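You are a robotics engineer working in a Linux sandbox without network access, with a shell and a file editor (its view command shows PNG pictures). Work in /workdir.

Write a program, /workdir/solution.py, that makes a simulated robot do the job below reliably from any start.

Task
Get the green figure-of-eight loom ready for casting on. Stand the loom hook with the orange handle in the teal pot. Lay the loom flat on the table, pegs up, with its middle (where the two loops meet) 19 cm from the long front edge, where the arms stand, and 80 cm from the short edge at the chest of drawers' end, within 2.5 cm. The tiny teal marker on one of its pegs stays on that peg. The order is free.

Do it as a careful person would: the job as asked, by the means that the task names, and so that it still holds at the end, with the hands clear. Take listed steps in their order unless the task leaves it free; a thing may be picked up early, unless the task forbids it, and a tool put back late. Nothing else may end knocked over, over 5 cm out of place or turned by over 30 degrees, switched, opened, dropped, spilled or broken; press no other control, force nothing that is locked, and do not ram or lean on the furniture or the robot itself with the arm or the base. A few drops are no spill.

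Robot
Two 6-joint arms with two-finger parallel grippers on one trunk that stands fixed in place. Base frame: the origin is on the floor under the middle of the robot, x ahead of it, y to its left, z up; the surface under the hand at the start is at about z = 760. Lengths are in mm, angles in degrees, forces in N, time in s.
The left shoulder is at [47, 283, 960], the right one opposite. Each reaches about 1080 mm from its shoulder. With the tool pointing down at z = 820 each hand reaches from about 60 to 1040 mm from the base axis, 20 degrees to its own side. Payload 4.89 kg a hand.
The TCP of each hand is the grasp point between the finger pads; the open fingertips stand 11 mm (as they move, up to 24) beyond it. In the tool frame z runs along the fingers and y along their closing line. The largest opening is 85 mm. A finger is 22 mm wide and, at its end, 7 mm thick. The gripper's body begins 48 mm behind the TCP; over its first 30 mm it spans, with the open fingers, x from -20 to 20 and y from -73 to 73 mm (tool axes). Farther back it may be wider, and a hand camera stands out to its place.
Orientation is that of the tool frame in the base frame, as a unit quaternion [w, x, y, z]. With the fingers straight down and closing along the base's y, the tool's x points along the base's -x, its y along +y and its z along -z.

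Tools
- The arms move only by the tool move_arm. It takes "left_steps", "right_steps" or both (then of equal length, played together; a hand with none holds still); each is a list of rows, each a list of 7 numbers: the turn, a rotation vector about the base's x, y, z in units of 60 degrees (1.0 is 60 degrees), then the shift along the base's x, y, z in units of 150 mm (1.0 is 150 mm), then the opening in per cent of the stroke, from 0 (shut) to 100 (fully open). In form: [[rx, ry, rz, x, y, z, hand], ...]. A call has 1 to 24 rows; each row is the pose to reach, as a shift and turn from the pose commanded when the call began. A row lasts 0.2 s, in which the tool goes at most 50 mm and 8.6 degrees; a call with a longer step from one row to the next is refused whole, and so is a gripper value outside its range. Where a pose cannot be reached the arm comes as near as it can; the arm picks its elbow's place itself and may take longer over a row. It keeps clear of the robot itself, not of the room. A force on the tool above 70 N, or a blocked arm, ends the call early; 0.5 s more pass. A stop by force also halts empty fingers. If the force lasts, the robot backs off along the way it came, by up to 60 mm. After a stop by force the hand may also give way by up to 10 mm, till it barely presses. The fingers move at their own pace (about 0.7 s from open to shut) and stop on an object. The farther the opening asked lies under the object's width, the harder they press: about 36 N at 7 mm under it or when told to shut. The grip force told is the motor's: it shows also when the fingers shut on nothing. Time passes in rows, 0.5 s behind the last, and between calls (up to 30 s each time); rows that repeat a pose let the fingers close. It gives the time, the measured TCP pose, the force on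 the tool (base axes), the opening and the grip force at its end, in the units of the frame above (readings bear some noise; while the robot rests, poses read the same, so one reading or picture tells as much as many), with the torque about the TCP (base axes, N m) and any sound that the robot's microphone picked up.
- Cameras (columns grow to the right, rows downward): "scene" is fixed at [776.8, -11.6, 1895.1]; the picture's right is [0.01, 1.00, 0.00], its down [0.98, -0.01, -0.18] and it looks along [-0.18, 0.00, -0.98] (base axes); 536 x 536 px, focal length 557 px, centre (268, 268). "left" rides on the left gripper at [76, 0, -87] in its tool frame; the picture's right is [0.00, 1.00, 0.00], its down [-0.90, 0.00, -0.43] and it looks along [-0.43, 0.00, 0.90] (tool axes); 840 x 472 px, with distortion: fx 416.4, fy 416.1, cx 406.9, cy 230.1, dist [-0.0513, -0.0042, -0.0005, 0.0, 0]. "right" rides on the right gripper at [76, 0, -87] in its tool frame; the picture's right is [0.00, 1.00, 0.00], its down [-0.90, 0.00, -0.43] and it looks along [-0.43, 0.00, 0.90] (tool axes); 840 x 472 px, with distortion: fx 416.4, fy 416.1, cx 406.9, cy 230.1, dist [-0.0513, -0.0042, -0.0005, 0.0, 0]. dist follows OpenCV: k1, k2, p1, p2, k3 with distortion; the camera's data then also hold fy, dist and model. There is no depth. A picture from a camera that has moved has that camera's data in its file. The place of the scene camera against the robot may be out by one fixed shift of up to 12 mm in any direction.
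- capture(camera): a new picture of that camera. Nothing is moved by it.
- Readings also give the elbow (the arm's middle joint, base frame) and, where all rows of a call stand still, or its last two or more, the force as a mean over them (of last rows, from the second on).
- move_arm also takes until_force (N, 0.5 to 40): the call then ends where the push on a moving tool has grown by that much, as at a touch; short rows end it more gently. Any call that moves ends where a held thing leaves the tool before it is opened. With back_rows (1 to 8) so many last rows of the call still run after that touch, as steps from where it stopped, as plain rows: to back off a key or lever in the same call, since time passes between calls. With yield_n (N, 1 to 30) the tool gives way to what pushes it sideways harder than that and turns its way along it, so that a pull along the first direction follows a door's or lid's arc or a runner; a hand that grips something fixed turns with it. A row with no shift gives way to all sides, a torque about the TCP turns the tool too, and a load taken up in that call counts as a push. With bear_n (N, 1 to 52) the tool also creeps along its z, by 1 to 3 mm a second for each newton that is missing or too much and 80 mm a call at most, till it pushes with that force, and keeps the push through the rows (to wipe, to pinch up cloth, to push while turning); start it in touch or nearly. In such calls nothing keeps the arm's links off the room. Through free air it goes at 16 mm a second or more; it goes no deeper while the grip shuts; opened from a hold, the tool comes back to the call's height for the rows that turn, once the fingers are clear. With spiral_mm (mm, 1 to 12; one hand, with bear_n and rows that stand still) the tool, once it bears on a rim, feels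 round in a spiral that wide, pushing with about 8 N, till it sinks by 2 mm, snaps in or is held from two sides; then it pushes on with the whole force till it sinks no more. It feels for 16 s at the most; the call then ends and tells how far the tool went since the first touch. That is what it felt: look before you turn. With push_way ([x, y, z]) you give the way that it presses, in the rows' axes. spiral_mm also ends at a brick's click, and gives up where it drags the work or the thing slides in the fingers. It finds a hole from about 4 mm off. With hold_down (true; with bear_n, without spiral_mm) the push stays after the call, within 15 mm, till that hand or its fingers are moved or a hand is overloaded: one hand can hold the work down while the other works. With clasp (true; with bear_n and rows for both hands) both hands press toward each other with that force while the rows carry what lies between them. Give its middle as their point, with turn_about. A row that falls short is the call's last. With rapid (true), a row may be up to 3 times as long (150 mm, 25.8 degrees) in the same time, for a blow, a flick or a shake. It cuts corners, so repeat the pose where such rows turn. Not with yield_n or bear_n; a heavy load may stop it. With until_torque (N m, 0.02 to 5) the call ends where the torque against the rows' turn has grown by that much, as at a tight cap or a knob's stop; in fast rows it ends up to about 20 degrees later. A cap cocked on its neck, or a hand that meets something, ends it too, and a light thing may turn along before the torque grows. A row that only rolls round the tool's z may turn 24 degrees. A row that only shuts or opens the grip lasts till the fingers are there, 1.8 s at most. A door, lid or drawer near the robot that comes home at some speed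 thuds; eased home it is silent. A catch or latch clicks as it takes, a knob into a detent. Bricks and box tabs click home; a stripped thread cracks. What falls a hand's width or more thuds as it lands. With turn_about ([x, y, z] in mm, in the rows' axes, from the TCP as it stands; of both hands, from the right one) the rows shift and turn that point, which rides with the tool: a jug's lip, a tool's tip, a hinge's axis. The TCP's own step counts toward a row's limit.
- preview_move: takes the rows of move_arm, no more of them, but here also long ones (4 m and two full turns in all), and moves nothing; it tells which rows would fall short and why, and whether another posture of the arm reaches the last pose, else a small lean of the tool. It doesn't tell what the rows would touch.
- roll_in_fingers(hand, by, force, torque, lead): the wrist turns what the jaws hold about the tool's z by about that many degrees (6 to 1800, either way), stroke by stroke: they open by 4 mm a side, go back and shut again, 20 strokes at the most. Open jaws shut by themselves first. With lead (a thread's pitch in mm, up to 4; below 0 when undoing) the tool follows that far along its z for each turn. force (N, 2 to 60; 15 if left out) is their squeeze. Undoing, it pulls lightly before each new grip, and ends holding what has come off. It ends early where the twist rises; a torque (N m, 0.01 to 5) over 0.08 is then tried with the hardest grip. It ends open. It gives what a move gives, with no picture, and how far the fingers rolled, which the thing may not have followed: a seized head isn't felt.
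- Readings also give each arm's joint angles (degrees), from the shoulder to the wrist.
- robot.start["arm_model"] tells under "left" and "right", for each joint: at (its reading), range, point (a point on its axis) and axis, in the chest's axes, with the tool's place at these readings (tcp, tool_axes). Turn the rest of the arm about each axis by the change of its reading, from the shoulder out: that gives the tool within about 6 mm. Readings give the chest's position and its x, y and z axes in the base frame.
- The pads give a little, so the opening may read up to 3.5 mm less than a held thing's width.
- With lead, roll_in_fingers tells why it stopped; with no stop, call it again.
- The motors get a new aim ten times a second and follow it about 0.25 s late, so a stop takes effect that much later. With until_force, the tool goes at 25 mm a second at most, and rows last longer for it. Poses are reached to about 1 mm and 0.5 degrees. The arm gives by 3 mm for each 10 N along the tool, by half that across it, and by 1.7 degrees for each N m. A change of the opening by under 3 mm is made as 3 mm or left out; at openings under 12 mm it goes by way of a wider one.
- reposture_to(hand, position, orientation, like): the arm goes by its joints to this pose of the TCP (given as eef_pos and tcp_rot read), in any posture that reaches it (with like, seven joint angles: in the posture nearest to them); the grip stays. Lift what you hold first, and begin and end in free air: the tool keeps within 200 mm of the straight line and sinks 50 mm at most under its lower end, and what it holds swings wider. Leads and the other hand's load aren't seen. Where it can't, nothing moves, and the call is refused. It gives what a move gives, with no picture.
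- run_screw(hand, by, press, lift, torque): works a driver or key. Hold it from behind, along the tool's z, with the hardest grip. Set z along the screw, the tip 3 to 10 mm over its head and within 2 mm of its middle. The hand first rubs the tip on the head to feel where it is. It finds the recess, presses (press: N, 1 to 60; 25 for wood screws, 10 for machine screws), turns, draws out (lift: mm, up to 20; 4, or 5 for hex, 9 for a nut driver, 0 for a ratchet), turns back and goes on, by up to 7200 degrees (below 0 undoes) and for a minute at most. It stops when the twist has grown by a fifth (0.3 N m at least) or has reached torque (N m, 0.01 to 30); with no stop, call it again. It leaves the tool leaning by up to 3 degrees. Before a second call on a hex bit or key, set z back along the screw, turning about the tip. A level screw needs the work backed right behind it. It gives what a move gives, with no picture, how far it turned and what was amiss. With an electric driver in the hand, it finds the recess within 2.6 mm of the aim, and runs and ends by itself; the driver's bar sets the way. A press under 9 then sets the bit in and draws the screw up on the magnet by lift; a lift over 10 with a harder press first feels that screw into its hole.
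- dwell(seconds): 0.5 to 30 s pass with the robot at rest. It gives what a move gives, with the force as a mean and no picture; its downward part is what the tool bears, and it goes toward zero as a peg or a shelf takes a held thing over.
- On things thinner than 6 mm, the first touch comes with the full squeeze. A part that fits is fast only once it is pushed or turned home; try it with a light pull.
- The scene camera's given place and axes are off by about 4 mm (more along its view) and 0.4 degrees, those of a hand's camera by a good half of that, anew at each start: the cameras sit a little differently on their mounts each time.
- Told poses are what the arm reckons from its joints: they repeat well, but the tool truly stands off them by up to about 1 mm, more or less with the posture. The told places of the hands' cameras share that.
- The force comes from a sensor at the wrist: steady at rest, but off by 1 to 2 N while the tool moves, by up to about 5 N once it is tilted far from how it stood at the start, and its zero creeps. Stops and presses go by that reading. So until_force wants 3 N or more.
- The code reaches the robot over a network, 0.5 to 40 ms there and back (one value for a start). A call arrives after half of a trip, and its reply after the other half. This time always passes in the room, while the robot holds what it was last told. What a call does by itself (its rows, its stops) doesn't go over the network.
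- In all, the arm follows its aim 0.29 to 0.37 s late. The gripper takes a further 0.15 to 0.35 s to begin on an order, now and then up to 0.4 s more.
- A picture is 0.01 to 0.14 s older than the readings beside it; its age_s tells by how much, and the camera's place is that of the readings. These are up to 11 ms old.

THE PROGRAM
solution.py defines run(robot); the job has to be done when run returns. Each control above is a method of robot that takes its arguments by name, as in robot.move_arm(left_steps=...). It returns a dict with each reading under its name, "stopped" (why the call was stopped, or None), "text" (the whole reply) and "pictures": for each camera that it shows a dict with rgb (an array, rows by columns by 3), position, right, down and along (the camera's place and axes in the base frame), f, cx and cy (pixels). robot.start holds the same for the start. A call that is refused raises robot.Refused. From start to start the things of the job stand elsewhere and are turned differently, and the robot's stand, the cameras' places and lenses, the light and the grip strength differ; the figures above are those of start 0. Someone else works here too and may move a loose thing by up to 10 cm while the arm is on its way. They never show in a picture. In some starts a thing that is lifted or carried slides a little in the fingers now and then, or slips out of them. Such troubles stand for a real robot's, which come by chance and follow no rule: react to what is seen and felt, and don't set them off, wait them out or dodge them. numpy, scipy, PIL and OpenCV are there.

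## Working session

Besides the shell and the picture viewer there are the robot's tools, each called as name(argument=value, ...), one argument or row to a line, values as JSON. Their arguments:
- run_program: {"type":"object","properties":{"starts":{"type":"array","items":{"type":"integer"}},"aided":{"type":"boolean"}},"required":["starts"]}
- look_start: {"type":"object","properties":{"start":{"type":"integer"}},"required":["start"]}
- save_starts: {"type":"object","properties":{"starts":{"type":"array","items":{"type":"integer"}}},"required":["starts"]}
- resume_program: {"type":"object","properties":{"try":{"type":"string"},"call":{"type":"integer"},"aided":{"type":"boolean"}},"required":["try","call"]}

Start 0 reads:
time_s: 0.0
left_eef_pos: [560.3, 238.0, 1118.1]
left_tcp_rot: [0.001, 0.003, 1.0, -0.001]
left_force: [0.0, 0.0, 0.0]
left_torque: [0.0, 0.0, 0.0]
left_width: 85.0
left_grip_force: 0.0
left_joint angles: [5.4, 3.2, 0.0, 90.4, 93.7, 89.9, 5.1]
left_elbow: [83.0, 410.9, 1383.9]
right_eef_pos: [526.1, -193.2, 1099.5]
right_tcp_rot: [0.0, 0.0, 1.0, 0.0]
right_force: [0.0, 0.0, 0.0]
right_torque: [0.0, 0.0, 0.0]
right_width: 85.0
right_grip_force: 0.1
right_joint angles: [10.9, 1.5, 0.0, 94.8, 96.3, 89.9, 10.9]
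right_elbow: [69.1, -411.1, 1385.1]
chest position: [0.2, -0.0, 959.9]
chest axes: [[1.0, 0.0, 0.0], [0.0, 1.0, 0.0], [0.0, 0.0, 1.0]]
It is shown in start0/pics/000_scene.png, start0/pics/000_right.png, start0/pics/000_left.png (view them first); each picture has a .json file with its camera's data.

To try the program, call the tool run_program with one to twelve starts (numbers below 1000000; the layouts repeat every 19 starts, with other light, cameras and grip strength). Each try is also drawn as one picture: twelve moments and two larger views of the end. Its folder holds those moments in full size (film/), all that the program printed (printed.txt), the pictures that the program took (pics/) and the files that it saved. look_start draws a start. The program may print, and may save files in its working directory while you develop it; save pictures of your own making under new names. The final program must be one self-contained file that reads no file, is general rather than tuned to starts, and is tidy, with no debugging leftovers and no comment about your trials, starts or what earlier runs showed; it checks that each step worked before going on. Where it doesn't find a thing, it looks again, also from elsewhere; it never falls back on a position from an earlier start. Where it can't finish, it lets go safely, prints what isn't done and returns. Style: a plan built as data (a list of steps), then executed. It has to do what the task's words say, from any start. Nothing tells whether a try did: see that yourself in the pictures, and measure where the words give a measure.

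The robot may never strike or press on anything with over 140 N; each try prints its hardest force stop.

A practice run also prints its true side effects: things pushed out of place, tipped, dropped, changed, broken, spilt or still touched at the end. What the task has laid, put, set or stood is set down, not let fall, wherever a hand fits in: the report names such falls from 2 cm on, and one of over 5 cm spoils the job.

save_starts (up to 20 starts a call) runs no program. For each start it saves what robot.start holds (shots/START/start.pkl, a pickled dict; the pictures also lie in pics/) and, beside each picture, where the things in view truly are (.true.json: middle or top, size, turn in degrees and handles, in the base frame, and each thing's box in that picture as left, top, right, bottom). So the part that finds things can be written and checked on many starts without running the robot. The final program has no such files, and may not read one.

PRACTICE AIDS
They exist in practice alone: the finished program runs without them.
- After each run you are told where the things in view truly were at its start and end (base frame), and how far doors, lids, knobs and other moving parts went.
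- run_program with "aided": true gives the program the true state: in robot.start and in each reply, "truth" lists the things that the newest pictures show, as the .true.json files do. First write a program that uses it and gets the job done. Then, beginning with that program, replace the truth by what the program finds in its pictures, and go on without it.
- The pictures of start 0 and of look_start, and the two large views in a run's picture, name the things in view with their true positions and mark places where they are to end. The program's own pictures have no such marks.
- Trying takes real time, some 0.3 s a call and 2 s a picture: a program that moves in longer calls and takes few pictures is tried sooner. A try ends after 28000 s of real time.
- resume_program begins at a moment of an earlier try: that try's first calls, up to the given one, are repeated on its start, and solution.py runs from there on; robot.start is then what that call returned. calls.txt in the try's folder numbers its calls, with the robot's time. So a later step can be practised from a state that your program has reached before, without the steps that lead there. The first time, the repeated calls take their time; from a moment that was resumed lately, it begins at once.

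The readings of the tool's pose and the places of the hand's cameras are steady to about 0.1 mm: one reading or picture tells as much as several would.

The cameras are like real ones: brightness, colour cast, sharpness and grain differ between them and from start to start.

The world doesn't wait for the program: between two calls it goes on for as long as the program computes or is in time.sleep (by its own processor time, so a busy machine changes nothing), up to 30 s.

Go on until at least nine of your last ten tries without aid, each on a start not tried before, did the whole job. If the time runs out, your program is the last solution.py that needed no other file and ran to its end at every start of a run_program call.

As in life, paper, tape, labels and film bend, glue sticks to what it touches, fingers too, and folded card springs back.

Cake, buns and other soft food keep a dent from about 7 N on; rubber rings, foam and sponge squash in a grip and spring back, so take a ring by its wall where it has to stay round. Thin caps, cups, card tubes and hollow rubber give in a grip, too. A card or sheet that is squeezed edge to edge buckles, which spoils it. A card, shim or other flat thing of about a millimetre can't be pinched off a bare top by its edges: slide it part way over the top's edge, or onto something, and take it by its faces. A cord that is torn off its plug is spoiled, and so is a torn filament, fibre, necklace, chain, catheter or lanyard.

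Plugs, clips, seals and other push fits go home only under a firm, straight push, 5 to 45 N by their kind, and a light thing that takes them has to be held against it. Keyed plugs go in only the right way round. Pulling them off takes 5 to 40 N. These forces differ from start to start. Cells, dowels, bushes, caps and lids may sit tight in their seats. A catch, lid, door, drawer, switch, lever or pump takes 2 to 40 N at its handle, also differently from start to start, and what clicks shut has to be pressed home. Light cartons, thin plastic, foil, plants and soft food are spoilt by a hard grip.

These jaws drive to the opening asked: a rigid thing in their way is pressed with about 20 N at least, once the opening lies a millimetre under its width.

```bash
cd /workdir; ls -laR . | head -50; cat start0/pics/*.json; nproc; python3 -c "import cv2, scipy, numpy; print(cv2.__version__, scipy.__version__, numpy.__version__)"; python3 --version
```

```text
.:
total 16
drwxr-xr-x  4 agent agent 4096 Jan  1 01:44 .
drwxr-xr-x 22 root  root  4096 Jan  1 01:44 ..
drwxr-xr-x  2 agent agent 4096 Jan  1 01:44 pics
drwxr-xr-x  3 agent agent 4096 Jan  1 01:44 start0

./pics:
total 8
drwxr-xr-x 2 agent agent 4096 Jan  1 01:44 .
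drwxr-xr-x 4 agent agent 4096 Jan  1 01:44 ..

./start0:
total 12
drwxr-xr-x 3 agent agent 4096 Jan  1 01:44 .
drwxr-xr-x 4 agent agent 4096 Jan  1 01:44 ..
drwxr-xr-x 2 agent agent 4096 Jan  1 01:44 pics

./start0/pics:
total 1444
drwxr-xr-x 2 agent agent   4096 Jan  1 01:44 .
drwxr-xr-x 3 agent agent   4096 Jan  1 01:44 ..
-rw-r--r-- 1 agent agent    271 Jan  1  1970 000_left.json
-rw-r--r-- 1 agent agent 458409 Jan  1  1970 000_left.png
-rw-r--r-- 1 agent agent    269 Jan  1  1970 000_right.json
-rw-r--r-- 1 agent agent 594317 Jan  1  1970 000_right.png
-rw-r--r-- 1 agent agent    195 Jan  1  1970 000_scene.json
-rw-r--r-- 1 agent agent 399612 Jan  1  1970 000_scene.png
{"position": [483.4, 238.5, 1205.4], "right": [0.0062, 1.0, -0.002], "down": [0.9017, -0.0047, 0.4322], "along": [0.4322, -0.0044, -0.9018], "f": 416.4, "cx": 406.9, "cy": 230.1, "fy": 416.1, "dist": [-0.0513, -0.0042, -0.0005, 0.0, 0], "model": "radial", "age_s": 0.086}{"position": [449.7, -193.9, 1188.2], "right": [0.0006, 1.0, 0.0002], "down": [0.9025, -0.0006, 0.4306], "along": [0.4306, -0.0, -0.9025], "f": 416.4, "cx": 406.9, "cy": 230.1, "fy": 416.1, "dist": [-0.0513, -0.0042, -0.0005, 0.0, 0], "model": "radial", "age_s": 0.076}{"position": [776.8, -11.6, 1895.1], "right": [0.0117, 0.9999, 0.0], "down": [0.9842, -0.0116, -0.1766], "along": [-0.1766, 0.0021, -0.9843], "f": 556.6, "cx": 268.0, "cy": 268.0, "age_s": 0.107}2
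4.12.0 1.16.1 2.3.5
Python 3.13.15
```

View /workdir/start0/pics/000_scene.png

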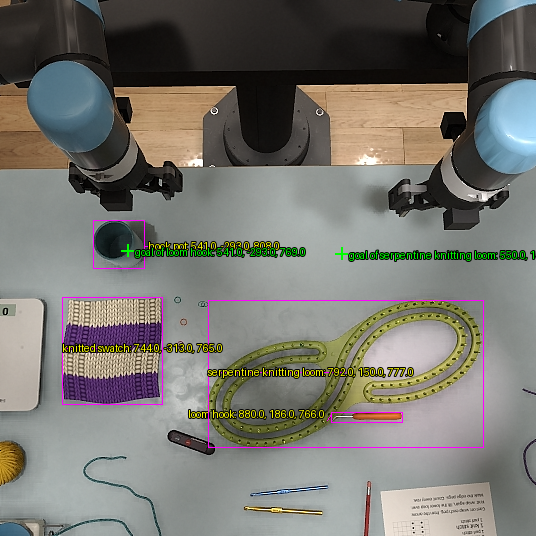

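View /workdir/start0/pics/000_right.png

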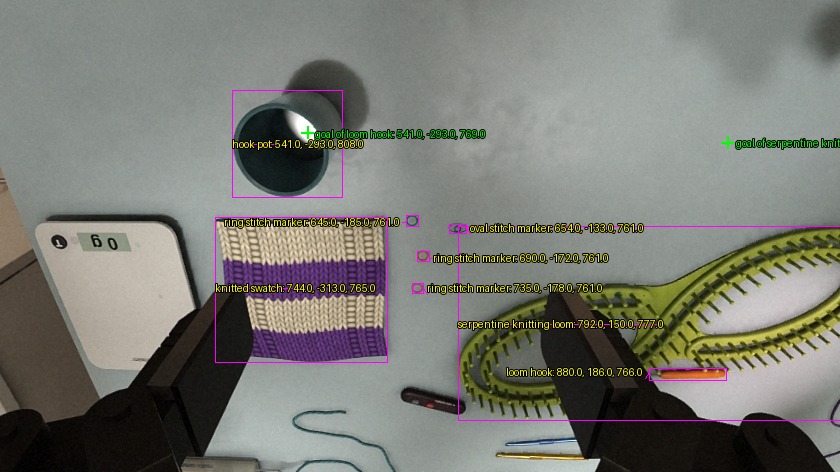

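View /workdir/start0/pics/000_left.png

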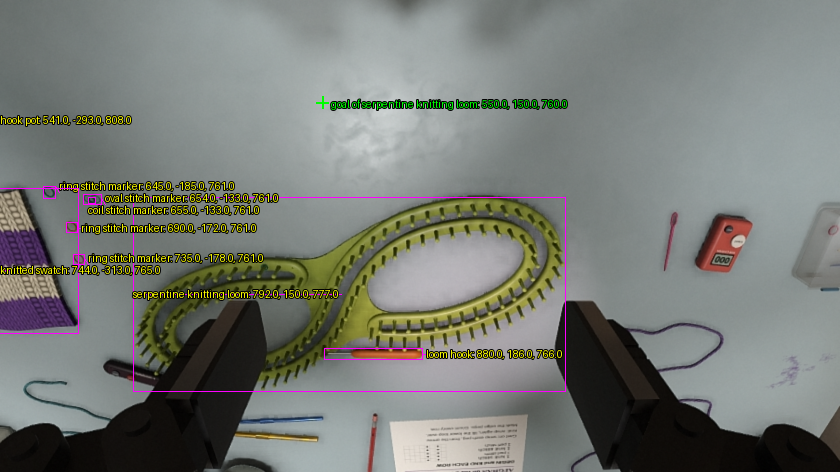

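save_starts(
  starts=[0,1,2,3,4,5,6,7,8,9,10,11,12,13,14,15,16,17,18],
)

```text
shots/0: start.pkl, pics/000_scene.true.json, pics/000_right.true.json, pics/000_left.true.json
shots/1: start.pkl, pics/000_scene.true.json, pics/000_right.true.json, pics/000_left.true.json
shots/2: start.pkl, pics/000_scene.true.json, pics/000_right.true.json, pics/000_left.true.json
shots/3: start.pkl, pics/000_scene.true.json, pics/000_right.true.json, pics/000_left.true.json
shots/4: start.pkl, pics/000_scene.true.json, pics/000_right.true.json, pics/000_left.true.json
shots/5: start.pkl, pics/000_scene.true.json, pics/000_right.true.json, pics/000_left.true.json
shots/6: start.pkl, pics/000_scene.true.json, pics/000_right.true.json, pics/000_left.true.json
shots/7: start.pkl, pics/000_scene.true.json, pics/000_right.true.json, pics/000_left.true.json
shots/8: start.pkl, pics/000_scene.true.json, pics/000_right.true.json, pics/000_left.true.json
shots/9: start.pkl, pics/000_scene.true.json, pics/000_right.true.json, pics/000_left.true.json
shots/10: start.pkl, pics/000_scene.true.json, pics/000_right.true.json, pics/000_left.true.json
shots/11: start.pkl, pics/000_scene.true.json, pics/000_right.true.json, pics/000_left.true.json
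shots/12: start.pkl, pics/000_scene.true.json, pics/000_right.true.json, pics/000_left.true.json
shots/13: start.pkl, pics/000_scene.true.json, pics/000_right.true.json, pics/000_left.true.json
shots/14: start.pkl, pics/000_scene.true.json, pics/000_right.true.json, pics/000_left.true.json
shots/15: start.pkl, pics/000_scene.true.json, pics/000_right.true.json, pics/000_left.true.json
shots/16: start.pkl, pics/000_scene.true.json, pics/000_right.true.json, pics/000_left.true.json
shots/17: start.pkl, pics/000_scene.true.json, pics/000_right.true.json, pics/000_left.true.json
shots/18: start.pkl, pics/000_scene.true.json, pics/000_right.true.json, pics/000_left.true.json
```

look_start(
  start=1,
)

```text
time_s: 0.0
left_eef_pos: [509.1, 234.3, 1167.1]
left_tcp_rot: [0.0, 0.001, 1.0, 0.0]
left_force: [0.0, 0.0, 0.0]
left_torque: [0.0, 0.0, 0.0]
left_width: 85.2
left_grip_force: 0.1
left_joint angles: [6.4, -3.3, 0.0, 89.7, 86.4, 90.0, 6.3]
left_elbow: [35.1, 416.1, 1384.2]
right_eef_pos: [521.7, -206.0, 1147.3]
right_tcp_rot: [0.0, 0.0, 1.0, 0.0]
right_force: [0.0, 0.0, 0.0]
right_torque: [0.0, 0.0, 0.0]
right_width: 85.2
right_grip_force: 0.1
right_joint angles: [9.6, -0.1, 0.0, 89.5, 89.3, 90.0, 9.6]
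right_elbow: [58.0, -413.1, 1385.0]
chest position: [0.0, 0.2, 960.1]
chest axes: [[1.0, -0.0002, 0.0], [0.0002, 1.0, 0.0], [0.0, 0.0, 1.0]]
pictures: runs/002_start1/pics/000_scene.png, runs/002_start1/pics/000_right.png, runs/002_start1/pics/000_left.png
```

```bash
cd /workdir; cat shots/0/pics/000_scene.true.json; echo; cat shots/0/pics/000_left.true.json; echo; python3 -c "
import pickle
d=pickle.load(open('shots/0/start.pkl','rb'))
for k,v in d.items():
    if k=='pictures':
        for c,p in v.items(): print(c,{a:(b if a!='rgb' else b.shape) for a,b in p.items()})
    else: print(k,repr(v))
"
python3 -c "
from PIL import Image
for j in range(0,19,6):
    W=Image.new('RGB',(536*3,536*2))
    for i in range(j,min(j+6,19)):
        W.paste(Image.open(f'shots/{i}/pics/000_scene.png'),((i-j)%3*536,(i-j)//3*536))
    W.save(f'pics/m{j}.png')
"
```

```text
{"time_s": 0.0, "things": [{"name": "loom hook", "centre": [880.0, 186.0, 766.0], "size": [138.0, 18.0, 11.0], "yaw": -90.0, "tilt": 0, "foot_top_z": [760.0, 771.0], "box": [331, 412, 402, 422]}, {"name": "hook pot", "centre": [541.0, -293.0, 808.0], "size": [78.0, 76.0, 95.0], "yaw": -75.0, "tilt": 0, "foot_top_z": [760.0, 855.0], "box": [93, 220, 144, 268]}, {"name": "serpentine knitting loom", "centre": [792.0, 150.0, 777.0], "size": [543.0, 283.0, 34.0], "yaw": -90.0, "tilt": 0, "foot_top_z": [760.0, 795.0], "box": [208, 300, 483, 447]}, {"name": "craft table front", "top": [490.0, 150.0, 760.0], "size": [1520.0, 220.0], "yaw": -90.0}, {"name": "ring stitch marker", "centre": [645.0, -185.0, 761.0], "size": [15.0, 15.0, 2.0], "yaw": -90.0, "tilt": 0, "foot_top_z": [760.0, 762.0]}, {"name": "coil stitch marker", "centre": [655.0, -133.0, 761.0], "size": [9.0, 9.0, 3.0], "yaw": -90.0, "tilt": 0, "foot_top_z": [760.0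, 762.0]}, {"name": "oval stitch marker", "centre": [654.0, -133.0, 761.0], "size": [22.0, 12.0, 1.0], "yaw": -93.0, "tilt": 0, "foot_top_z": [760.0, 761.0]}, {"name": "ring stitch marker", "centre": [690.0, -172.0, 761.0], "size": [15.0, 15.0, 2.0], "yaw": -60.0, "tilt": 0, "foot_top_z": [760.0, 762.0]}, {"name": "ring stitch marker", "centre": [735.0, -178.0, 761.0], "size": [15.0, 15.0, 2.0], "yaw": -30.0, "tilt": 0, "foot_top_z": [760.0, 762.0]}, {"name": "knitted swatch", "centre": [744.0, -313.0, 765.0], "corners": [[840.0, -403.0, 765.0], [837.0, -216.0, 765.0], [640.0, -218.0, 765.0], [642.0, -405.0, 765.0]], "top_z": 766.0, "own_corners": [[640.0, -218.0, 765.0], [642.0, -405.0, 765.0], [840.0, -403.0, 765.0], [837.0, -216.0, 765.0]], "lies_open": 1.0, "box": [62, 297, 162, 404]}]}
{"time_s": 0.0, "things": [{"name": "loom hook", "centre": [880.0, 186.0, 766.0], "size": [138.0, 18.0, 11.0], "yaw": -90.0, "tilt": 0, "foot_top_z": [760.0, 771.0], "box": [324, 348, 422, 359]}, {"name": "hook pot", "centre": [541.0, -293.0, 808.0], "size": [78.0, 76.0, 95.0], "yaw": -75.0, "tilt": 0, "foot_top_z": [760.0, 855.0], "box": [-41, 102, -35, 133]}, {"name": "serpentine knitting loom", "centre": [792.0, 150.0, 777.0], "size": [543.0, 283.0, 34.0], "yaw": -90.0, "tilt": 0, "foot_top_z": [760.0, 795.0], "box": [133, 197, 565, 391]}, {"name": "craft table front", "top": [490.0, 150.0, 760.0], "size": [1520.0, 220.0], "yaw": -90.0}, {"name": "ring stitch marker", "centre": [645.0, -185.0, 761.0], "size": [15.0, 15.0, 2.0], "yaw": -90.0, "tilt": 0, "foot_top_z": [760.0, 762.0], "box": [43, 186, 55, 198]}, {"name": "coil stitch marker", "centre": [655.0, -133.0, 761.0], "size": [9.0, 9.0, 3.0], "yaw": -90.0, "tilt": 0, "foot_top_z": [760.0, 762.0], "box": [88, 197, 95, 203]}, {"name":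 "oval stitch marker", "centre": [654.0, -133.0, 761.0], "size": [22.0, 12.0, 1.0], "yaw": -93.0, "tilt": 0, "foot_top_z": [760.0, 761.0], "box": [83, 194, 101, 204]}, {"name": "ring stitch marker", "centre": [690.0, -172.0, 761.0], "size": [15.0, 15.0, 2.0], "yaw": -60.0, "tilt": 0, "foot_top_z": [760.0, 762.0], "box": [66, 222, 77, 232]}, {"name": "ring stitch marker", "centre": [735.0, -178.0, 761.0], "size": [15.0, 15.0, 2.0], "yaw": -30.0, "tilt": 0, "foot_top_z": [760.0, 762.0], "box": [73, 254, 84, 264]}, {"name": "knitted swatch", "centre": [744.0, -313.0, 765.0], "corners": [[840.0, -403.0, 765.0], [837.0, -216.0, 765.0], [640.0, -218.0, 765.0], [642.0, -405.0, 765.0]], "top_z": 766.0, "own_corners": [[640.0, -218.0, 765.0], [642.0, -405.0, 765.0], [840.0, -403.0, 765.0], [837.0, -216.0, 765.0]], "lies_open": 1.0, "box": [-43, 188, 78, 333]}]}
stopped None
text 'time_s: 0.0\nleft_eef_pos: [560.3, 238.0, 1118.1]\nleft_tcp_rot: [0.001, 0.003, 1.0, -0.001]\nleft_force: [0.0, 0.0, 0.0]\nleft_torque: [0.0, 0.0, 0.0]\nleft_width: 85.0\nleft_grip_force: 0.0\nleft_joint angles: [5.4, 3.2, 0.0, 90.4, 93.7, 89.9, 5.1]\nleft_elbow: [83.0, 410.9, 1383.9]\nright_eef_pos: [526.1, -193.2, 1099.5]\nright_tcp_rot: [0.0, 0.0, 1.0, 0.0]\nright_force: [0.0, 0.0, 0.0]\nright_torque: [0.0, 0.0, 0.0]\nright_width: 85.0\nright_grip_force: 0.1\nright_joint angles: [10.9, 1.5, 0.0, 94.8, 96.3, 89.9, 10.9]\nright_elbow: [69.1, -411.1, 1385.1]\nchest position: [0.2, -0.0, 959.9]\nchest axes: [[1.0, 0.0, 0.0], [0.0, 1.0, 0.0], [0.0, 0.0, 1.0]]'
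time_s 0.0
left_eef_pos [560.3, 238.0, 1118.1]
left_tcp_rot [0.001, 0.003, 1.0, -0.001]
left_force [0.0, 0.0, 0.0]
left_torque [0.0, 0.0, 0.0]
left_width 85.0
left_grip_force 0.0
left_joint angles [5.4, 3.2, 0.0, 90.4, 93.7, 89.9, 5.1]
left_elbow [83.0, 410.9, 1383.9]
right_eef_pos [526.1, -193.2, 1099.5]
right_tcp_rot [0.0, 0.0, 1.0, 0.0]
right_force [0.0, 0.0, 0.0]
right_torque [0.0, 0.0, 0.0]
right_width 85.0
right_grip_force 0.1
right_joint angles [10.9, 1.5, 0.0, 94.8, 96.3, 89.9, 10.9]
right_elbow [69.1, -411.1, 1385.1]
chest position [0.2, -0.0, 959.9]
chest axes [[1.0, 0.0, 0.0], [0.0, 1.0, 0.0], [0.0, 0.0, 1.0]]
scene {'position': array([ 776.8,  -11.6, 1895.1]), 'right': array([0.0117, 0.9999, 0.    ]), 'down': array([ 0.9842, -0.0116, -0.1766]), 'along': array([-0.1766,  0.0021, -0.9843]), 'f': 556.6, 'cx': 268.0, 'cy': 268.0, 'age_s': 0.107, 'rgb': (536, 536, 3)}
right {'position': array([ 449.7, -193.9, 1188.2]), 'right': array([6.e-04, 1.e+00, 2.e-04]), 'down': array([ 9.025e-01, -6.000e-04,  4.306e-01]), 'along': array([ 0.4306, -0.    , -0.9025]), 'f': 416.4, 'cx': 406.9, 'cy': 230.1, 'fy': 416.1, 'dist': array([-0.0513, -0.0042, -0.0005,  0.    ,  0.    ]), 'model': 'radial', 'age_s': 0.076, 'rgb': (472, 840, 3)}
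left {'position': array([ 483.4,  238.5, 1205.4]), 'right': array([ 0.0062,  1.    , -0.002 ]), 'down': array([ 0.9017, -0.0047,  0.4322]), 'along': array([ 0.4322, -0.0044, -0.9018]), 'f': 416.4, 'cx': 406.9, 'cy': 230.1, 'fy': 416.1, 'dist': array([-0.0513, -0.0042, -0.0005,  0.    ,  0.    ]), 'model': 'radial', 'age_s': 0.086, 'rgb': (472, 840, 3)}
arm_model {'left': {'at': [5.4, 3.16, 0.0, 90.43, 93.69, 89.94, 5.12], 'range': [[-170.0, 170.0], [-95.0, 112.0], [0.0, 0.0], [2.0, 164.0], [-66.0, 273.0], [-170.0, 170.0], [-175.0, 175.0]], 'point': [[60.0, 420.0, 0.0], [47.0, 282.6, 0.0], [47.0, 282.6, 0.0], [82.6, 410.8, 424.4], [472.1, 374.0, 399.9], [460.2, 247.6, 399.9], [559.9, 238.1, 300.0]], 'axis': [[0.0, 0.0, -1.0], [0.094, 0.9956, 0.0], [0.0, 0.0, 0.0], [0.094, 0.9956, 0.0], [-0.094, -0.9956, 0.0], [0.9956, -0.094, 0.0018], [-0.0017, 0.0012, 1.0]], 'slides': [False, False, False, False, False, False, False], 'tcp': [560.2, 237.9, 158.0], 'tool_axes': [[-1.0, 0.0049, -0.0017], [0.0049, 1.0, -0.0012], [0.0017, -0.0012, -1.0]]}, 'right': {'at': [10.93, 1.48, 0.0, 94.85, 96.33, 89.95, 10.92], 'range': [[-170.0, 170.0], [-95.0, 112.0], [0.0, 0.0], [2.0, 164.0], [-66.0, 273.0], [-170.0, 170.0], [-175.0, 175.0]], 'point': [[60.0, -420.0, 0.0], [33.8, -284.5, 0.0], [33.8, -284.5, 0.0], [69.4, -411.1, 424.9], [452.0, -337.1, 381.7], [427.9, -212.5, 381.7], [526.1, -193.4, 281.7]], 'axis': [[0.0, 0.0, 1.0], [-0.1897, 0.9818, 0.0], [0.0, 0.0, 0.0], [-0.1897, 0.9818, 0.0], [0.1897, -0.9818, 0.0], [-0.9818, -0.1897, -0.0001], [-0.0001, 0.0009, -1.0]], 'slides': [False, False, False, False, False, False, False], 'tcp': [526.0, -193.3, 139.6], 'tool_axes': [[-1.0, -0.0002, 0.0001], [-0.0002, 1.0, 0.0009], [-0.0001, 0.0009, -1.0]]}}
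```

View /workdir/pics/m0.png

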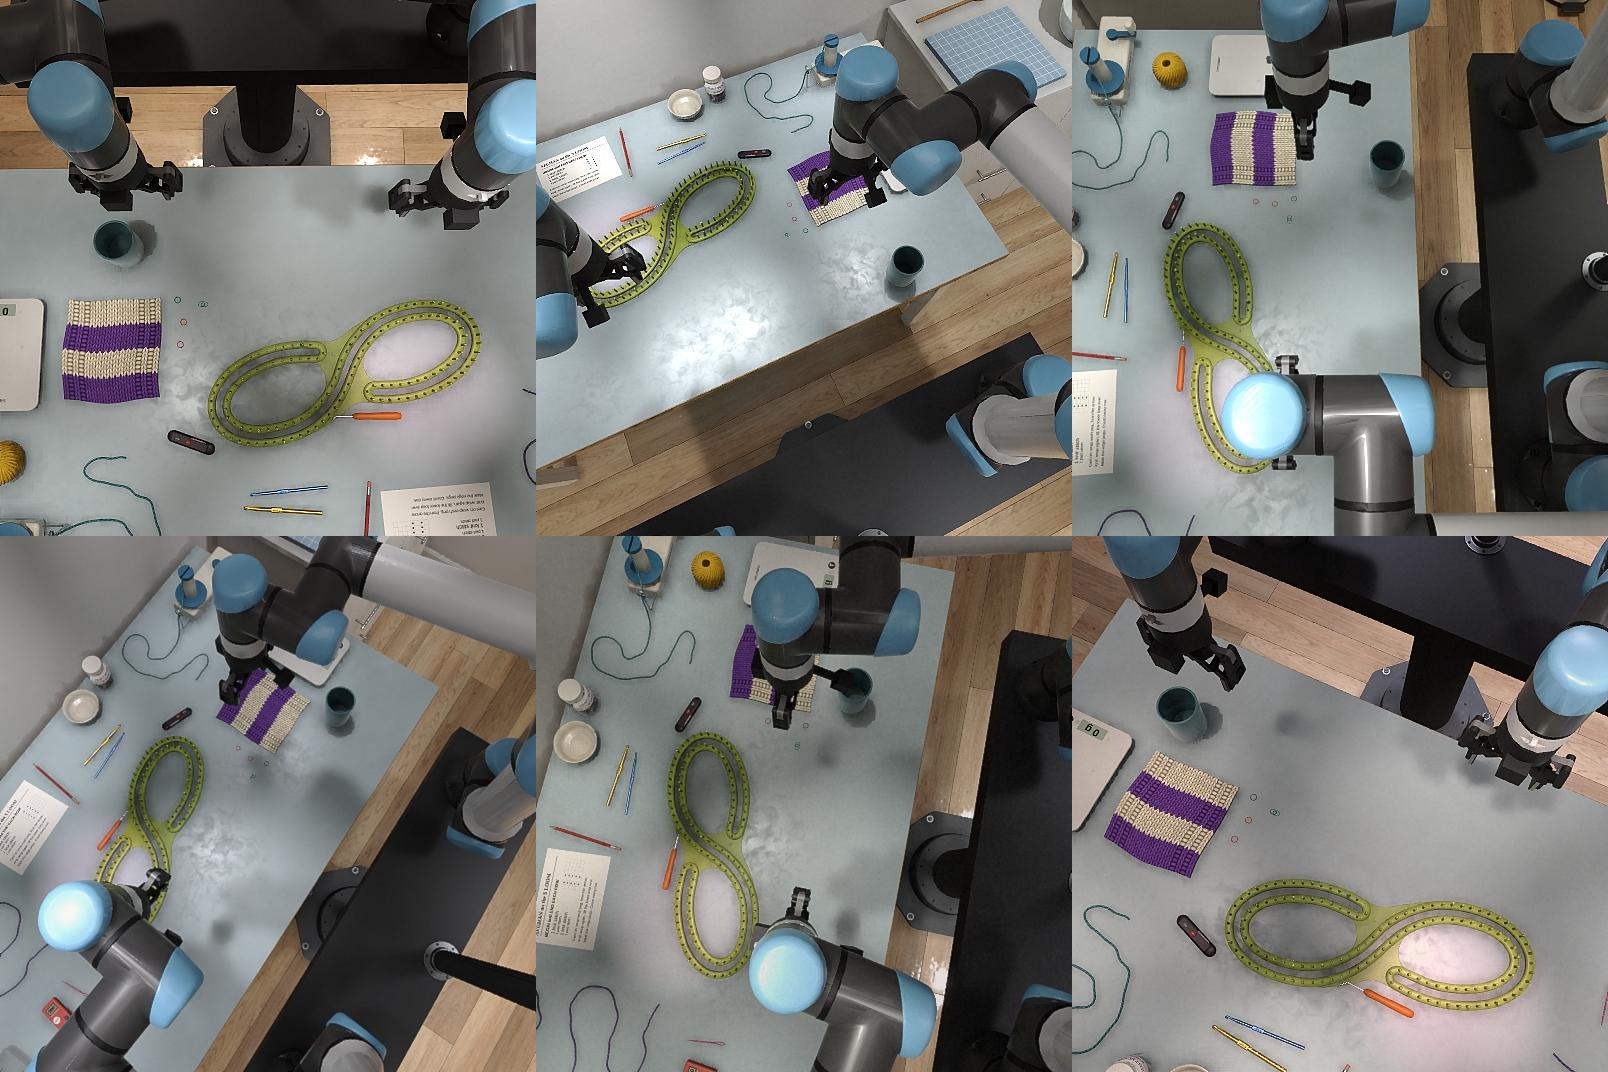

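View /workdir/pics/m6.png

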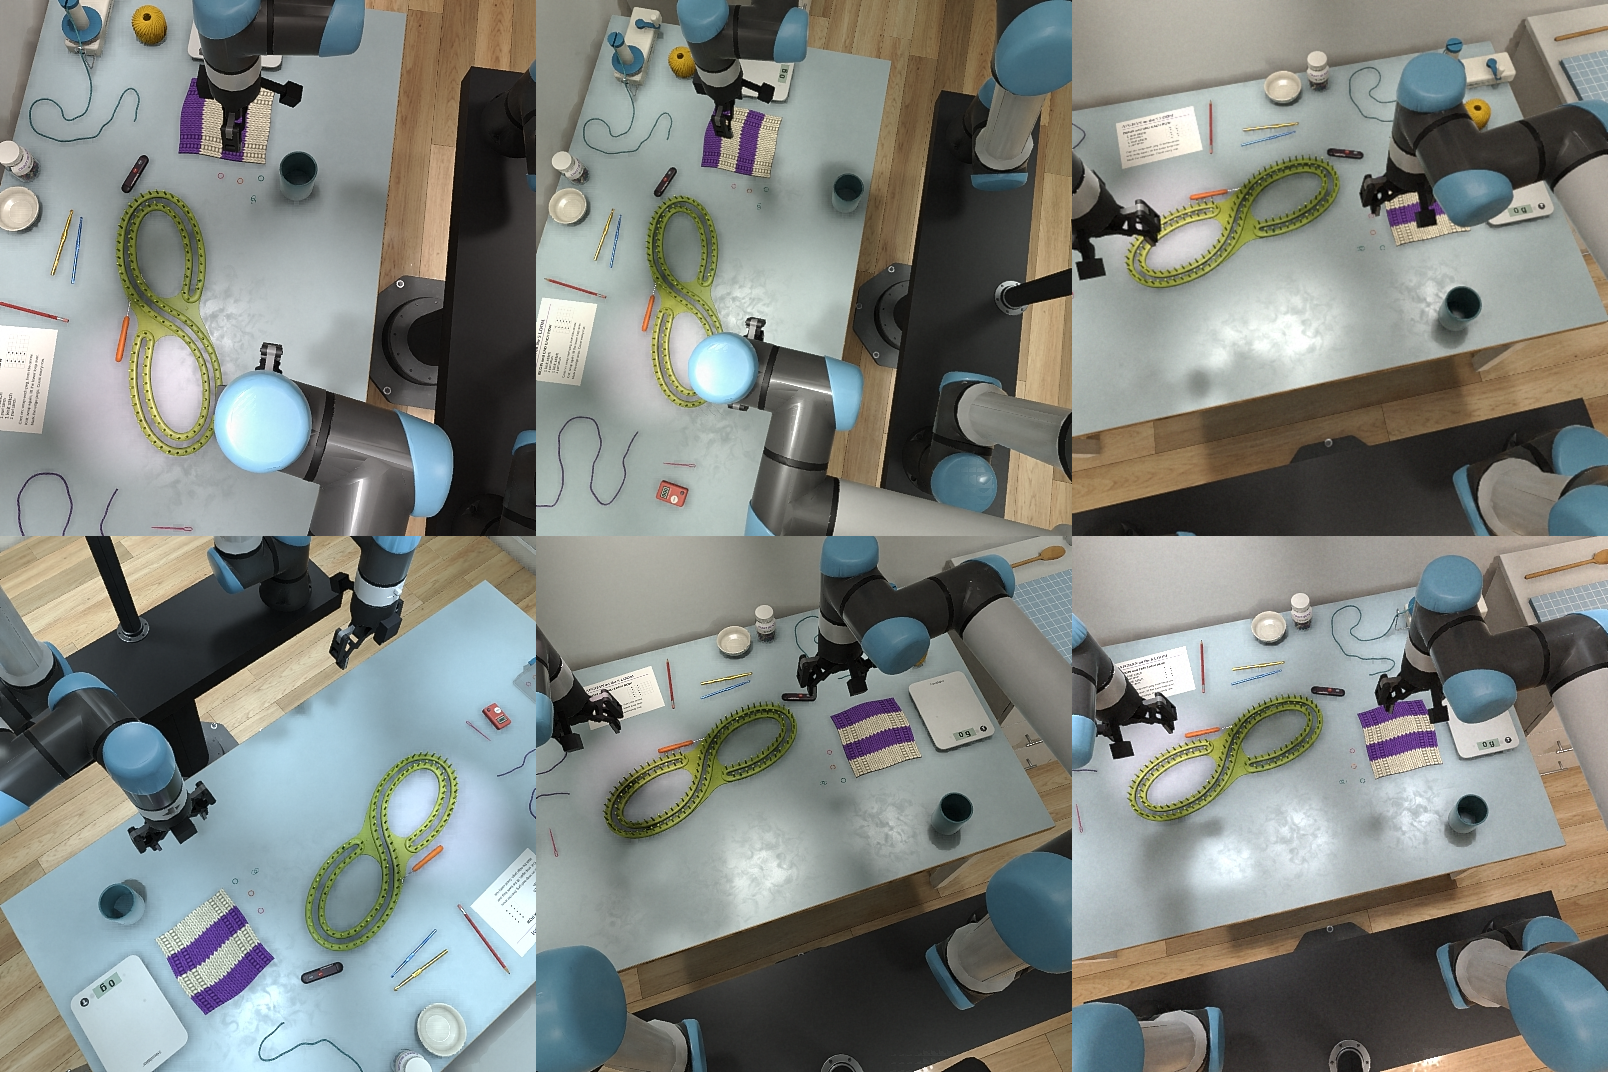

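View /workdir/pics/m12.png

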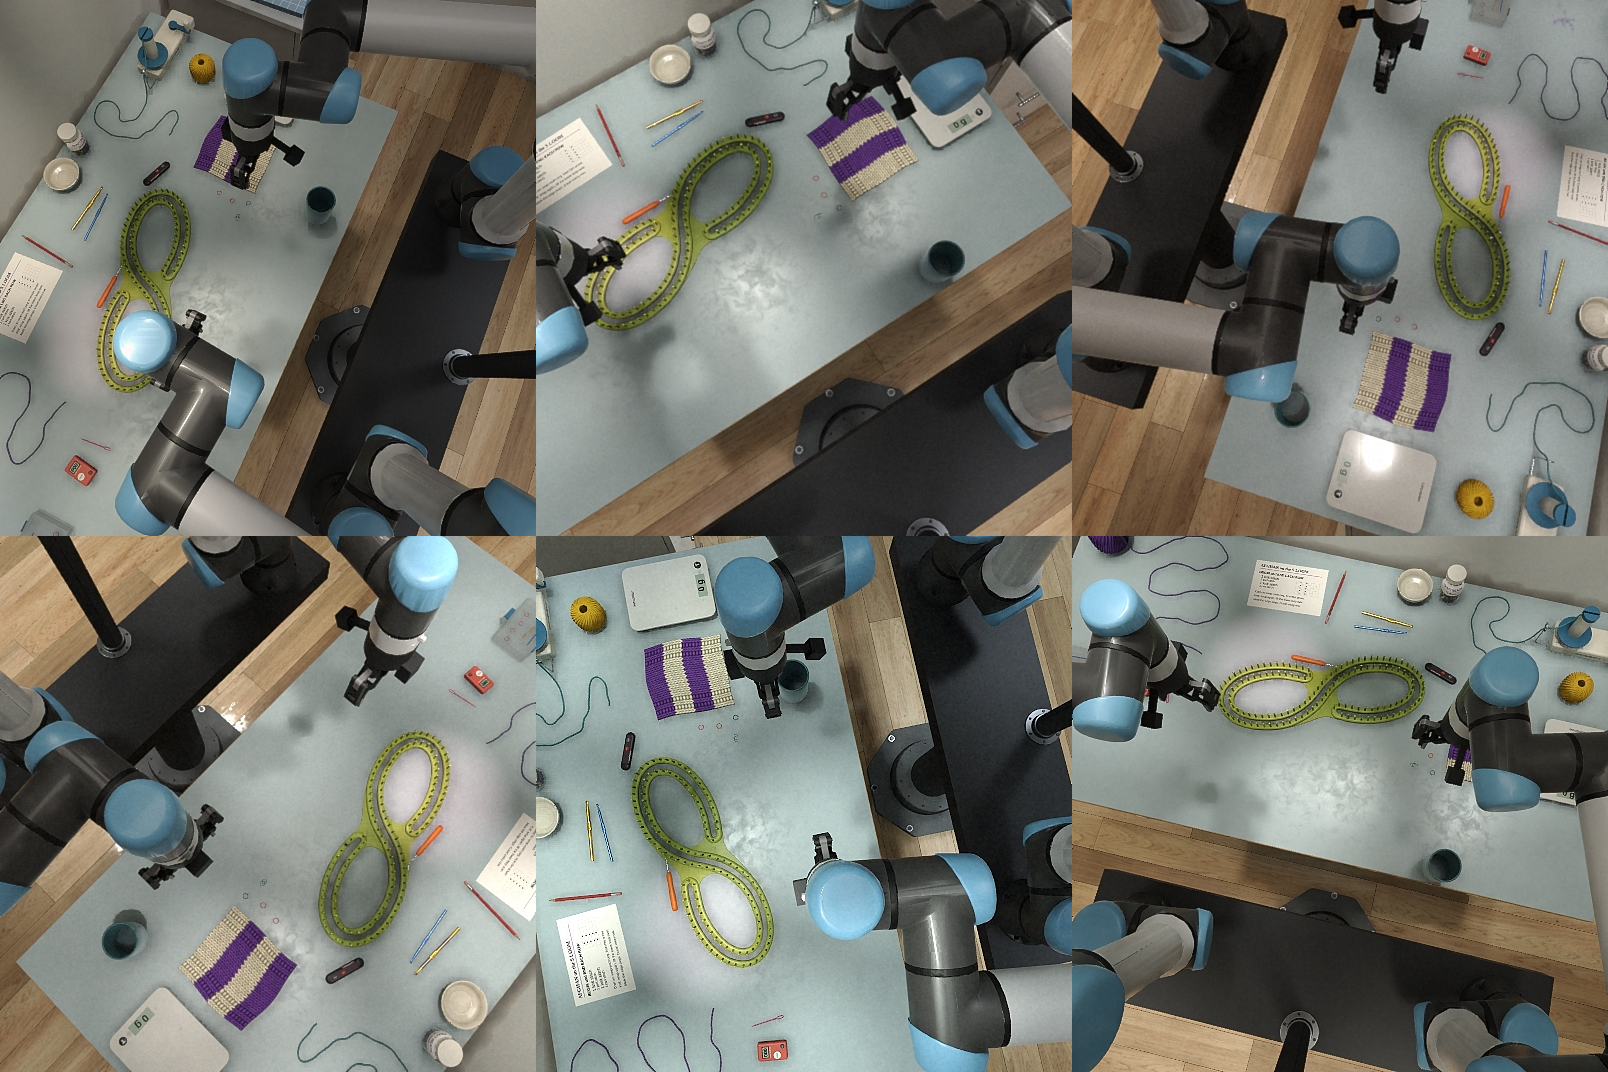

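```bash
cd /workdir; python3 -c "
import json,pickle
for i in range(19):
    T={}
    for c in ['scene','left','right']:
        for t in json.load(open(f'shots/{i}/pics/000_{c}.true.json'))['things']:
            T.setdefault(t['name'],t)
    d=pickle.load(open(f'shots/{i}/start.pkl','rb'))
    print(i, 'scene',d['pictures']['scene']['position'],d['pictures']['scene']['f'],d['pictures']['scene']['rgb'].shape, d['pictures']['left']['rgb'].shape, d['pictures']['left']['f'], d['left_eef_pos'],d['right_eef_pos'])
    for n in ['loom hook','hook pot','serpentine knitting loom','craft table front']:
        t=T.get(n)
        if t: print('   ',n,t.get('centre',t.get('top')),t['size'],t['yaw'],t.get('tilt'),t.get('foot_top_z'))
    print('   ',[n for n in T if n not in ['loom hook','hook pot','serpentine knitting loom','craft table front']])
"
```

```text
0 scene [ 776.8  -11.6 1895.1] 556.6 (536, 536, 3) (472, 840, 3) 416.4 [560.3, 238.0, 1118.1] [526.1, -193.2, 1099.5]
    loom hook [880.0, 186.0, 766.0] [138.0, 18.0, 11.0] -90.0 0 [760.0, 771.0]
    hook pot [541.0, -293.0, 808.0] [78.0, 76.0, 95.0] -75.0 0 [760.0, 855.0]
    serpentine knitting loom [792.0, 150.0, 777.0] [543.0, 283.0, 34.0] -90.0 0 [760.0, 795.0]
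    craft table front [490.0, 150.0, 760.0] [1520.0, 220.0] -90.0 None None
    ['ring stitch marker', 'coil stitch marker', 'oval stitch marker', 'knitted swatch']
1 scene [ 158.2   45.7 1882.3] 460.3 (536, 536, 3) (472, 840, 3) 416.4 [509.1, 234.3, 1167.1] [521.7, -206.0, 1147.3]
    loom hook [880.0, 186.0, 766.0] [138.0, 18.0, 11.0] -90.0 0 [760.0, 771.0]
    hook pot [431.0, -356.0, 808.0] [78.0, 76.0, 95.0] -84.0 0 [760.0, 855.0]
    serpentine knitting loom [792.0, 149.0, 777.0] [543.0, 283.0, 34.0] -90.0 0 [760.0, 795.0]
    craft table front [490.0, 150.0, 760.0] [1520.0, 220.0] -90.0 None None
    ['ring stitch marker', 'oval stitch marker']
2 scene [ 487.4  278.2 1916.3] 524.4 (536, 536, 3) (472, 840, 3) 416.4 [557.1, 291.3, 1144.9] [540.3, -149.4, 1149.3]
    loom hook [830.0, 186.0, 766.0] [138.0, 18.0, 11.0] -90.0 0 [760.0, 771.0]
    hook pot [383.0, -248.0, 808.0] [78.0, 76.0, 95.0] -90.0 0 [760.0, 855.0]
    serpentine knitting loom [742.0, 150.0, 777.0] [543.0, 283.0, 34.0] -90.0 0 [760.0, 795.0]
    craft table front [440.0, 150.0, 760.0] [1520.0, 220.0] -90.0 None None
    ['ring stitch marker', 'coil stitch marker', 'oval stitch marker', 'knitted swatch']
3 scene [ 341.1  108.4 1911.2] 437.5 (536, 536, 3) (472, 840, 3) 416.4 [504.6, 244.7, 1130.9] [605.2, -213.9, 1108.7]
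    loom hook [780.0, 186.0, 766.0] [138.0, 18.0, 11.0] -90.0 0 [760.0, 771.0]
    hook pot [464.0, -410.0, 808.0] [78.0, 76.0, 95.0] -97.0 0 [760.0, 855.0]
    serpentine knitting loom [692.0, 149.0, 777.0] [543.0, 283.0, 34.0] -90.0 0 [760.0, 795.0]
    craft table front [390.0, 150.0, 760.0] [1520.0, 220.0] -90.0 None None
    ['ring stitch marker', 'knitted swatch', 'coil stitch marker', 'oval stitch marker', 'spot key', 'lamp key', 'lamp remote']
4 scene [ 526.9  100.4 1881.4] 483.3 (536, 536, 3) (472, 840, 3) 416.4 [524.2, 199.5, 1101.3] [610.2, -185.2, 1087.6]
    loom hook [830.0, 136.0, 766.0] [138.0, 18.0, 11.0] -90.0 0 [760.0, 771.0]
    hook pot [502.0, -321.0, 808.0] [78.0, 76.0, 95.0] 156.0 0 [760.0, 855.0]
    serpentine knitting loom [742.0, 99.0, 777.0] [543.0, 283.0, 34.0] -90.0 0 [760.0, 795.0]
    craft table front [440.0, 100.0, 760.0] [1520.0, 220.0] -90.0 None None
    ['coil stitch marker', 'oval stitch marker', 'ring stitch marker', 'knitted swatch', 'spot key', 'lamp key', 'lamp remote']
5 scene [ 895.2  110.2 1870.3] 592.5 (536, 536, 3) (472, 840, 3) 416.4 [523.6, 200.0, 1076.9] [584.2, -249.8, 1102.6]
    loom hook [880.0, 186.0, 766.0] [138.0, 18.0, 11.0] -90.0 0 [760.0, 771.0]
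    hook pot [568.0, -374.0, 808.0] [78.0, 76.0, 95.0] -154.0 0 [760.0, 855.0]
    serpentine knitting loom [792.0, 149.0, 777.0] [543.0, 283.0, 34.0] -90.0 0 [760.0, 795.0]
    craft table front [490.0, 150.0, 760.0] [1520.0, 220.0] -90.0 None None
    ['ring stitch marker', 'coil stitch marker', 'oval stitch marker', 'knitted swatch']
6 scene [ 502.3  186.2 1844.1] 516.0 (536, 536, 3) (472, 840, 3) 416.4 [515.5, 220.5, 1150.1] [621.0, -210.5, 1071.4]
    loom hook [830.0, 136.0, 766.0] [138.0, 18.0, 11.0] -90.0 0 [760.0, 771.0]
    hook pot [515.0, -230.0, 808.0] [78.0, 76.0, 95.0] 101.0 0 [760.0, 855.0]
    serpentine knitting loom [742.0, 99.0, 777.0] [543.0, 283.0, 34.0] -90.0 0 [760.0, 795.0]
    craft table front [440.0, 100.0, 760.0] [1520.0, 220.0] -90.0 None None
    ['ring stitch marker', 'coil stitch marker', 'oval stitch marker', 'knitted swatch', 'spot key', 'lamp key', 'lamp remote']
7 scene [ 406.5  226.6 1910. ] 436.5 (536, 536, 3) (472, 840, 3) 416.4 [492.8, 266.8, 1141.9] [647.9, -223.2, 1067.8]
    loom hook [830.0, 186.0, 766.0] [138.0, 18.0, 11.0] -90.0 0 [760.0, 771.0]
    hook pot [374.0, -194.0, 808.0] [78.0, 76.0, 95.0] -43.0 0 [760.0, 855.0]
    serpentine knitting loom [742.0, 149.0, 777.0] [543.0, 283.0, 34.0] -90.0 0 [760.0, 795.0]
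    craft table front [440.0, 150.0, 760.0] [1520.0, 220.0] -90.0 None None
    ['ring stitch marker', 'knitted swatch', 'coil stitch marker', 'oval stitch marker', 'spot key', 'lamp key', 'lamp remote', 'yarn scale']
8 scene [ 150.4  -33.9 1860.4] 493.5 (536, 536, 3) (472, 840, 3) 416.4 [513.4, 224.8, 1173.5] [514.7, -221.7, 1127.2]
    loom hook [830.0, 136.0, 766.0] [138.0, 18.0, 11.0] -90.0 0 [760.0, 771.0]
    hook pot [396.0, -354.0, 808.0] [78.0, 76.0, 95.0] 119.0 0 [760.0, 855.0]
    serpentine knitting loom [742.0, 99.0, 777.0] [543.0, 283.0, 34.0] -90.0 0 [760.0, 795.0]
    craft table front [440.0, 100.0, 760.0] [1520.0, 220.0] -90.0 None None
    ['ring stitch marker', 'coil stitch marker', 'oval stitch marker', 'knitted swatch']
9 scene [ 877.2 -263.9 1875. ] 483.0 (536, 536, 3) (472, 840, 3) 416.4 [509.2, 234.3, 1131.4] [581.6, -230.4, 1093.4]
    loom hook [880.0, 186.0, 766.0] [138.0, 18.0, 11.0] -90.0 0 [760.0, 771.0]
    hook pot [548.0, -415.0, 808.0] [78.0, 76.0, 95.0] 114.0 0 [760.0, 855.0]
    serpentine knitting loom [792.0, 149.0, 777.0] [543.0, 283.0, 34.0] -90.0 0 [760.0, 795.0]
    craft table front [490.0, 150.0, 760.0] [1520.0, 220.0] -90.0 None None
    ['ring stitch marker', 'coil stitch marker', 'oval stitch marker', 'knitted swatch']
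10 scene [  89.4   14.8 1870.1] 469.0 (536, 536, 3) (472, 840, 3) 416.4 [636.0, 258.9, 1113.8] [575.0, -202.3, 1143.6]
    loom hook [780.0, 136.0, 766.0] [138.0, 18.0, 11.0] -90.0 0 [760.0, 771.0]
    hook pot [358.0, -439.0, 808.0] [78.0, 76.0, 95.0] -104.0 0 [760.0, 855.0]
    serpentine knitting loom [692.0, 99.0, 777.0] [543.0, 283.0, 34.0] -90.0 0 [760.0, 795.0]
    craft table front [390.0, 100.0, 760.0] [1520.0, 220.0] -90.0 None None
    ['ring stitch marker', 'coil stitch marker', 'oval stitch marker', 'knitted swatch', 'yarn needle', 'spot key', 'lamp key']
11 scene [ 158.1  -47.2 1906.2] 456.0 (536, 536, 3) (472, 840, 3) 416.4 [593.9, 228.2, 1151.8] [534.4, -259.9, 1167.6]
    loom hook [780.0, 186.0, 766.0] [138.0, 18.0, 11.0] -90.0 0 [760.0, 771.0]
    hook pot [384.0, -410.0, 808.0] [78.0, 76.0, 95.0] 159.0 0 [760.0, 855.0]
    serpentine knitting loom [692.0, 149.0, 777.0] [543.0, 283.0, 34.0] -90.0 0 [760.0, 795.0]
    craft table front [390.0, 150.0, 760.0] [1520.0, 220.0] -90.0 None None
    ['ring stitch marker', 'coil stitch marker', 'knitted swatch', 'oval stitch marker']
12 scene [ 354.4  210.1 1899. ] 424.3 (536, 536, 3) (472, 840, 3) 416.4 [502.5, 248.1, 1084.4] [543.6, -136.4, 1116.9]
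    loom hook [830.0, 186.0, 766.0] [138.0, 18.0, 11.0] -90.0 0 [760.0, 771.0]
    hook pot [406.0, -241.0, 808.0] [78.0, 76.0, 95.0] 42.0 0 [760.0, 855.0]
    serpentine knitting loom [742.0, 150.0, 777.0] [543.0, 283.0, 34.0] -90.0 0 [760.0, 795.0]
    craft table front [440.0, 150.0, 760.0] [1520.0, 220.0] -90.0 None None
    ['coil stitch marker', 'oval stitch marker', 'ring stitch marker', 'knitted swatch']
13 scene [ 322.    39.6 1927.5] 525.7 (536, 536, 3) (472, 840, 3) 416.4 [631.5, 245.1, 1092.9] [646.5, -292.4, 1117.4]
    loom hook [830.0, 136.0, 766.0] [138.0, 18.0, 11.0] -90.0 0 [760.0, 771.0]
    hook pot [362.0, -343.0, 808.0] [78.0, 76.0, 95.0] 171.0 0 [760.0, 855.0]
    serpentine knitting loom [742.0, 99.0, 777.0] [543.0, 283.0, 34.0] -90.0 0 [760.0, 795.0]
    craft table front [440.0, 100.0, 760.0] [1520.0, 220.0] -90.0 None None
    ['knitted swatch', 'ring stitch marker', 'coil stitch marker', 'oval stitch marker', 'spot key', 'yarn needle', 'lamp key', 'lamp remote', 'reset key']
14 scene [ 603.9 -362.8 1907.8] 466.2 (536, 536, 3) (472, 840, 3) 416.4 [516.7, 217.5, 1146.8] [583.2, -210.0, 1116.6]
    loom hook [880.0, 186.0, 766.0] [138.0, 18.0, 11.0] -90.0 0 [760.0, 771.0]
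    hook pot [515.0, -442.0, 808.0] [78.0, 76.0, 95.0] -179.0 0 [760.0, 855.0]
    serpentine knitting loom [792.0, 149.0, 777.0] [543.0, 283.0, 34.0] -90.0 0 [760.0, 795.0]
    craft table front [490.0, 150.0, 760.0] [1520.0, 220.0] -90.0 None None
    ['ring stitch marker', 'oval stitch marker', 'knitted swatch']
15 scene [ 673.  -232.3 1923.7] 486.8 (536, 536, 3) (472, 840, 3) 416.4 [530.9, 180.0, 1152.0] [504.8, -242.9, 1151.4]
    loom hook [830.0, 136.0, 766.0] [138.0, 18.0, 11.0] -90.0 0 [760.0, 771.0]
    hook pot [470.0, -482.0, 808.0] [78.0, 76.0, 95.0] -105.0 0 [760.0, 855.0]
    serpentine knitting loom [742.0, 99.0, 777.0] [543.0, 283.0, 34.0] -90.0 0 [760.0, 795.0]
    craft table front [440.0, 100.0, 760.0] [1520.0, 220.0] -90.0 None None
    ['ring stitch marker', 'oval stitch marker', 'knitted swatch']
16 scene [ 534.7  156.7 1908.8] 461.5 (536, 536, 3) (472, 840, 3) 416.4 [513.5, 225.2, 1154.2] [546.6, -122.2, 1128.6]
    loom hook [880.0, 186.0, 766.0] [138.0, 18.0, 11.0] -90.0 0 [760.0, 771.0]
    hook pot [488.0, -228.0, 808.0] [78.0, 76.0, 95.0] 5.0 0 [760.0, 855.0]
    serpentine knitting loom [792.0, 150.0, 777.0] [543.0, 283.0, 34.0] -90.0 0 [760.0, 795.0]
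    craft table front [490.0, 150.0, 760.0] [1520.0, 220.0] -90.0 None None
    ['oval stitch marker', 'ring stitch marker']
17 scene [ 256.4  -14.5 1911.3] 448.5 (536, 536, 3) (472, 840, 3) 416.4 [521.1, 347.5, 1108.4] [540.2, -150.0, 1117.9]
    loom hook [830.0, 186.0, 766.0] [138.0, 18.0, 11.0] -90.0 0 [760.0, 771.0]
    hook pot [355.0, -242.0, 808.0] [78.0, 76.0, 95.0] -126.0 0 [760.0, 855.0]
    serpentine knitting loom [742.0, 150.0, 777.0] [543.0, 283.0, 34.0] -90.0 0 [760.0, 795.0]
    craft table front [440.0, 150.0, 760.0] [1520.0, 220.0] -90.0 None None
    ['ring stitch marker', 'coil stitch marker', 'oval stitch marker', 'knitted swatch', 'yarn needle', 'reset key']
18 scene [ 413.3  -44.2 1983.3] 492.3 (536, 536, 3) (472, 840, 3) 416.4 [537.7, 327.3, 1167.7] [538.4, -154.2, 1111.9]
    loom hook [780.0, 236.0, 766.0] [138.0, 18.0, 11.0] -90.0 0 [760.0, 771.0]
    hook pot [363.0, -379.0, 808.0] [78.0, 76.0, 95.0] 135.0 0 [760.0, 855.0]
    serpentine knitting loom [692.0, 199.0, 777.0] [543.0, 283.0, 34.0] -90.0 0 [760.0, 795.0]
    craft table front [390.0, 200.0, 760.0] [1520.0, 220.0] -90.0 None None
    ['ring stitch marker', 'coil stitch marker', 'oval stitch marker', 'knitted swatch', 'spot key', 'lamp key']
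```

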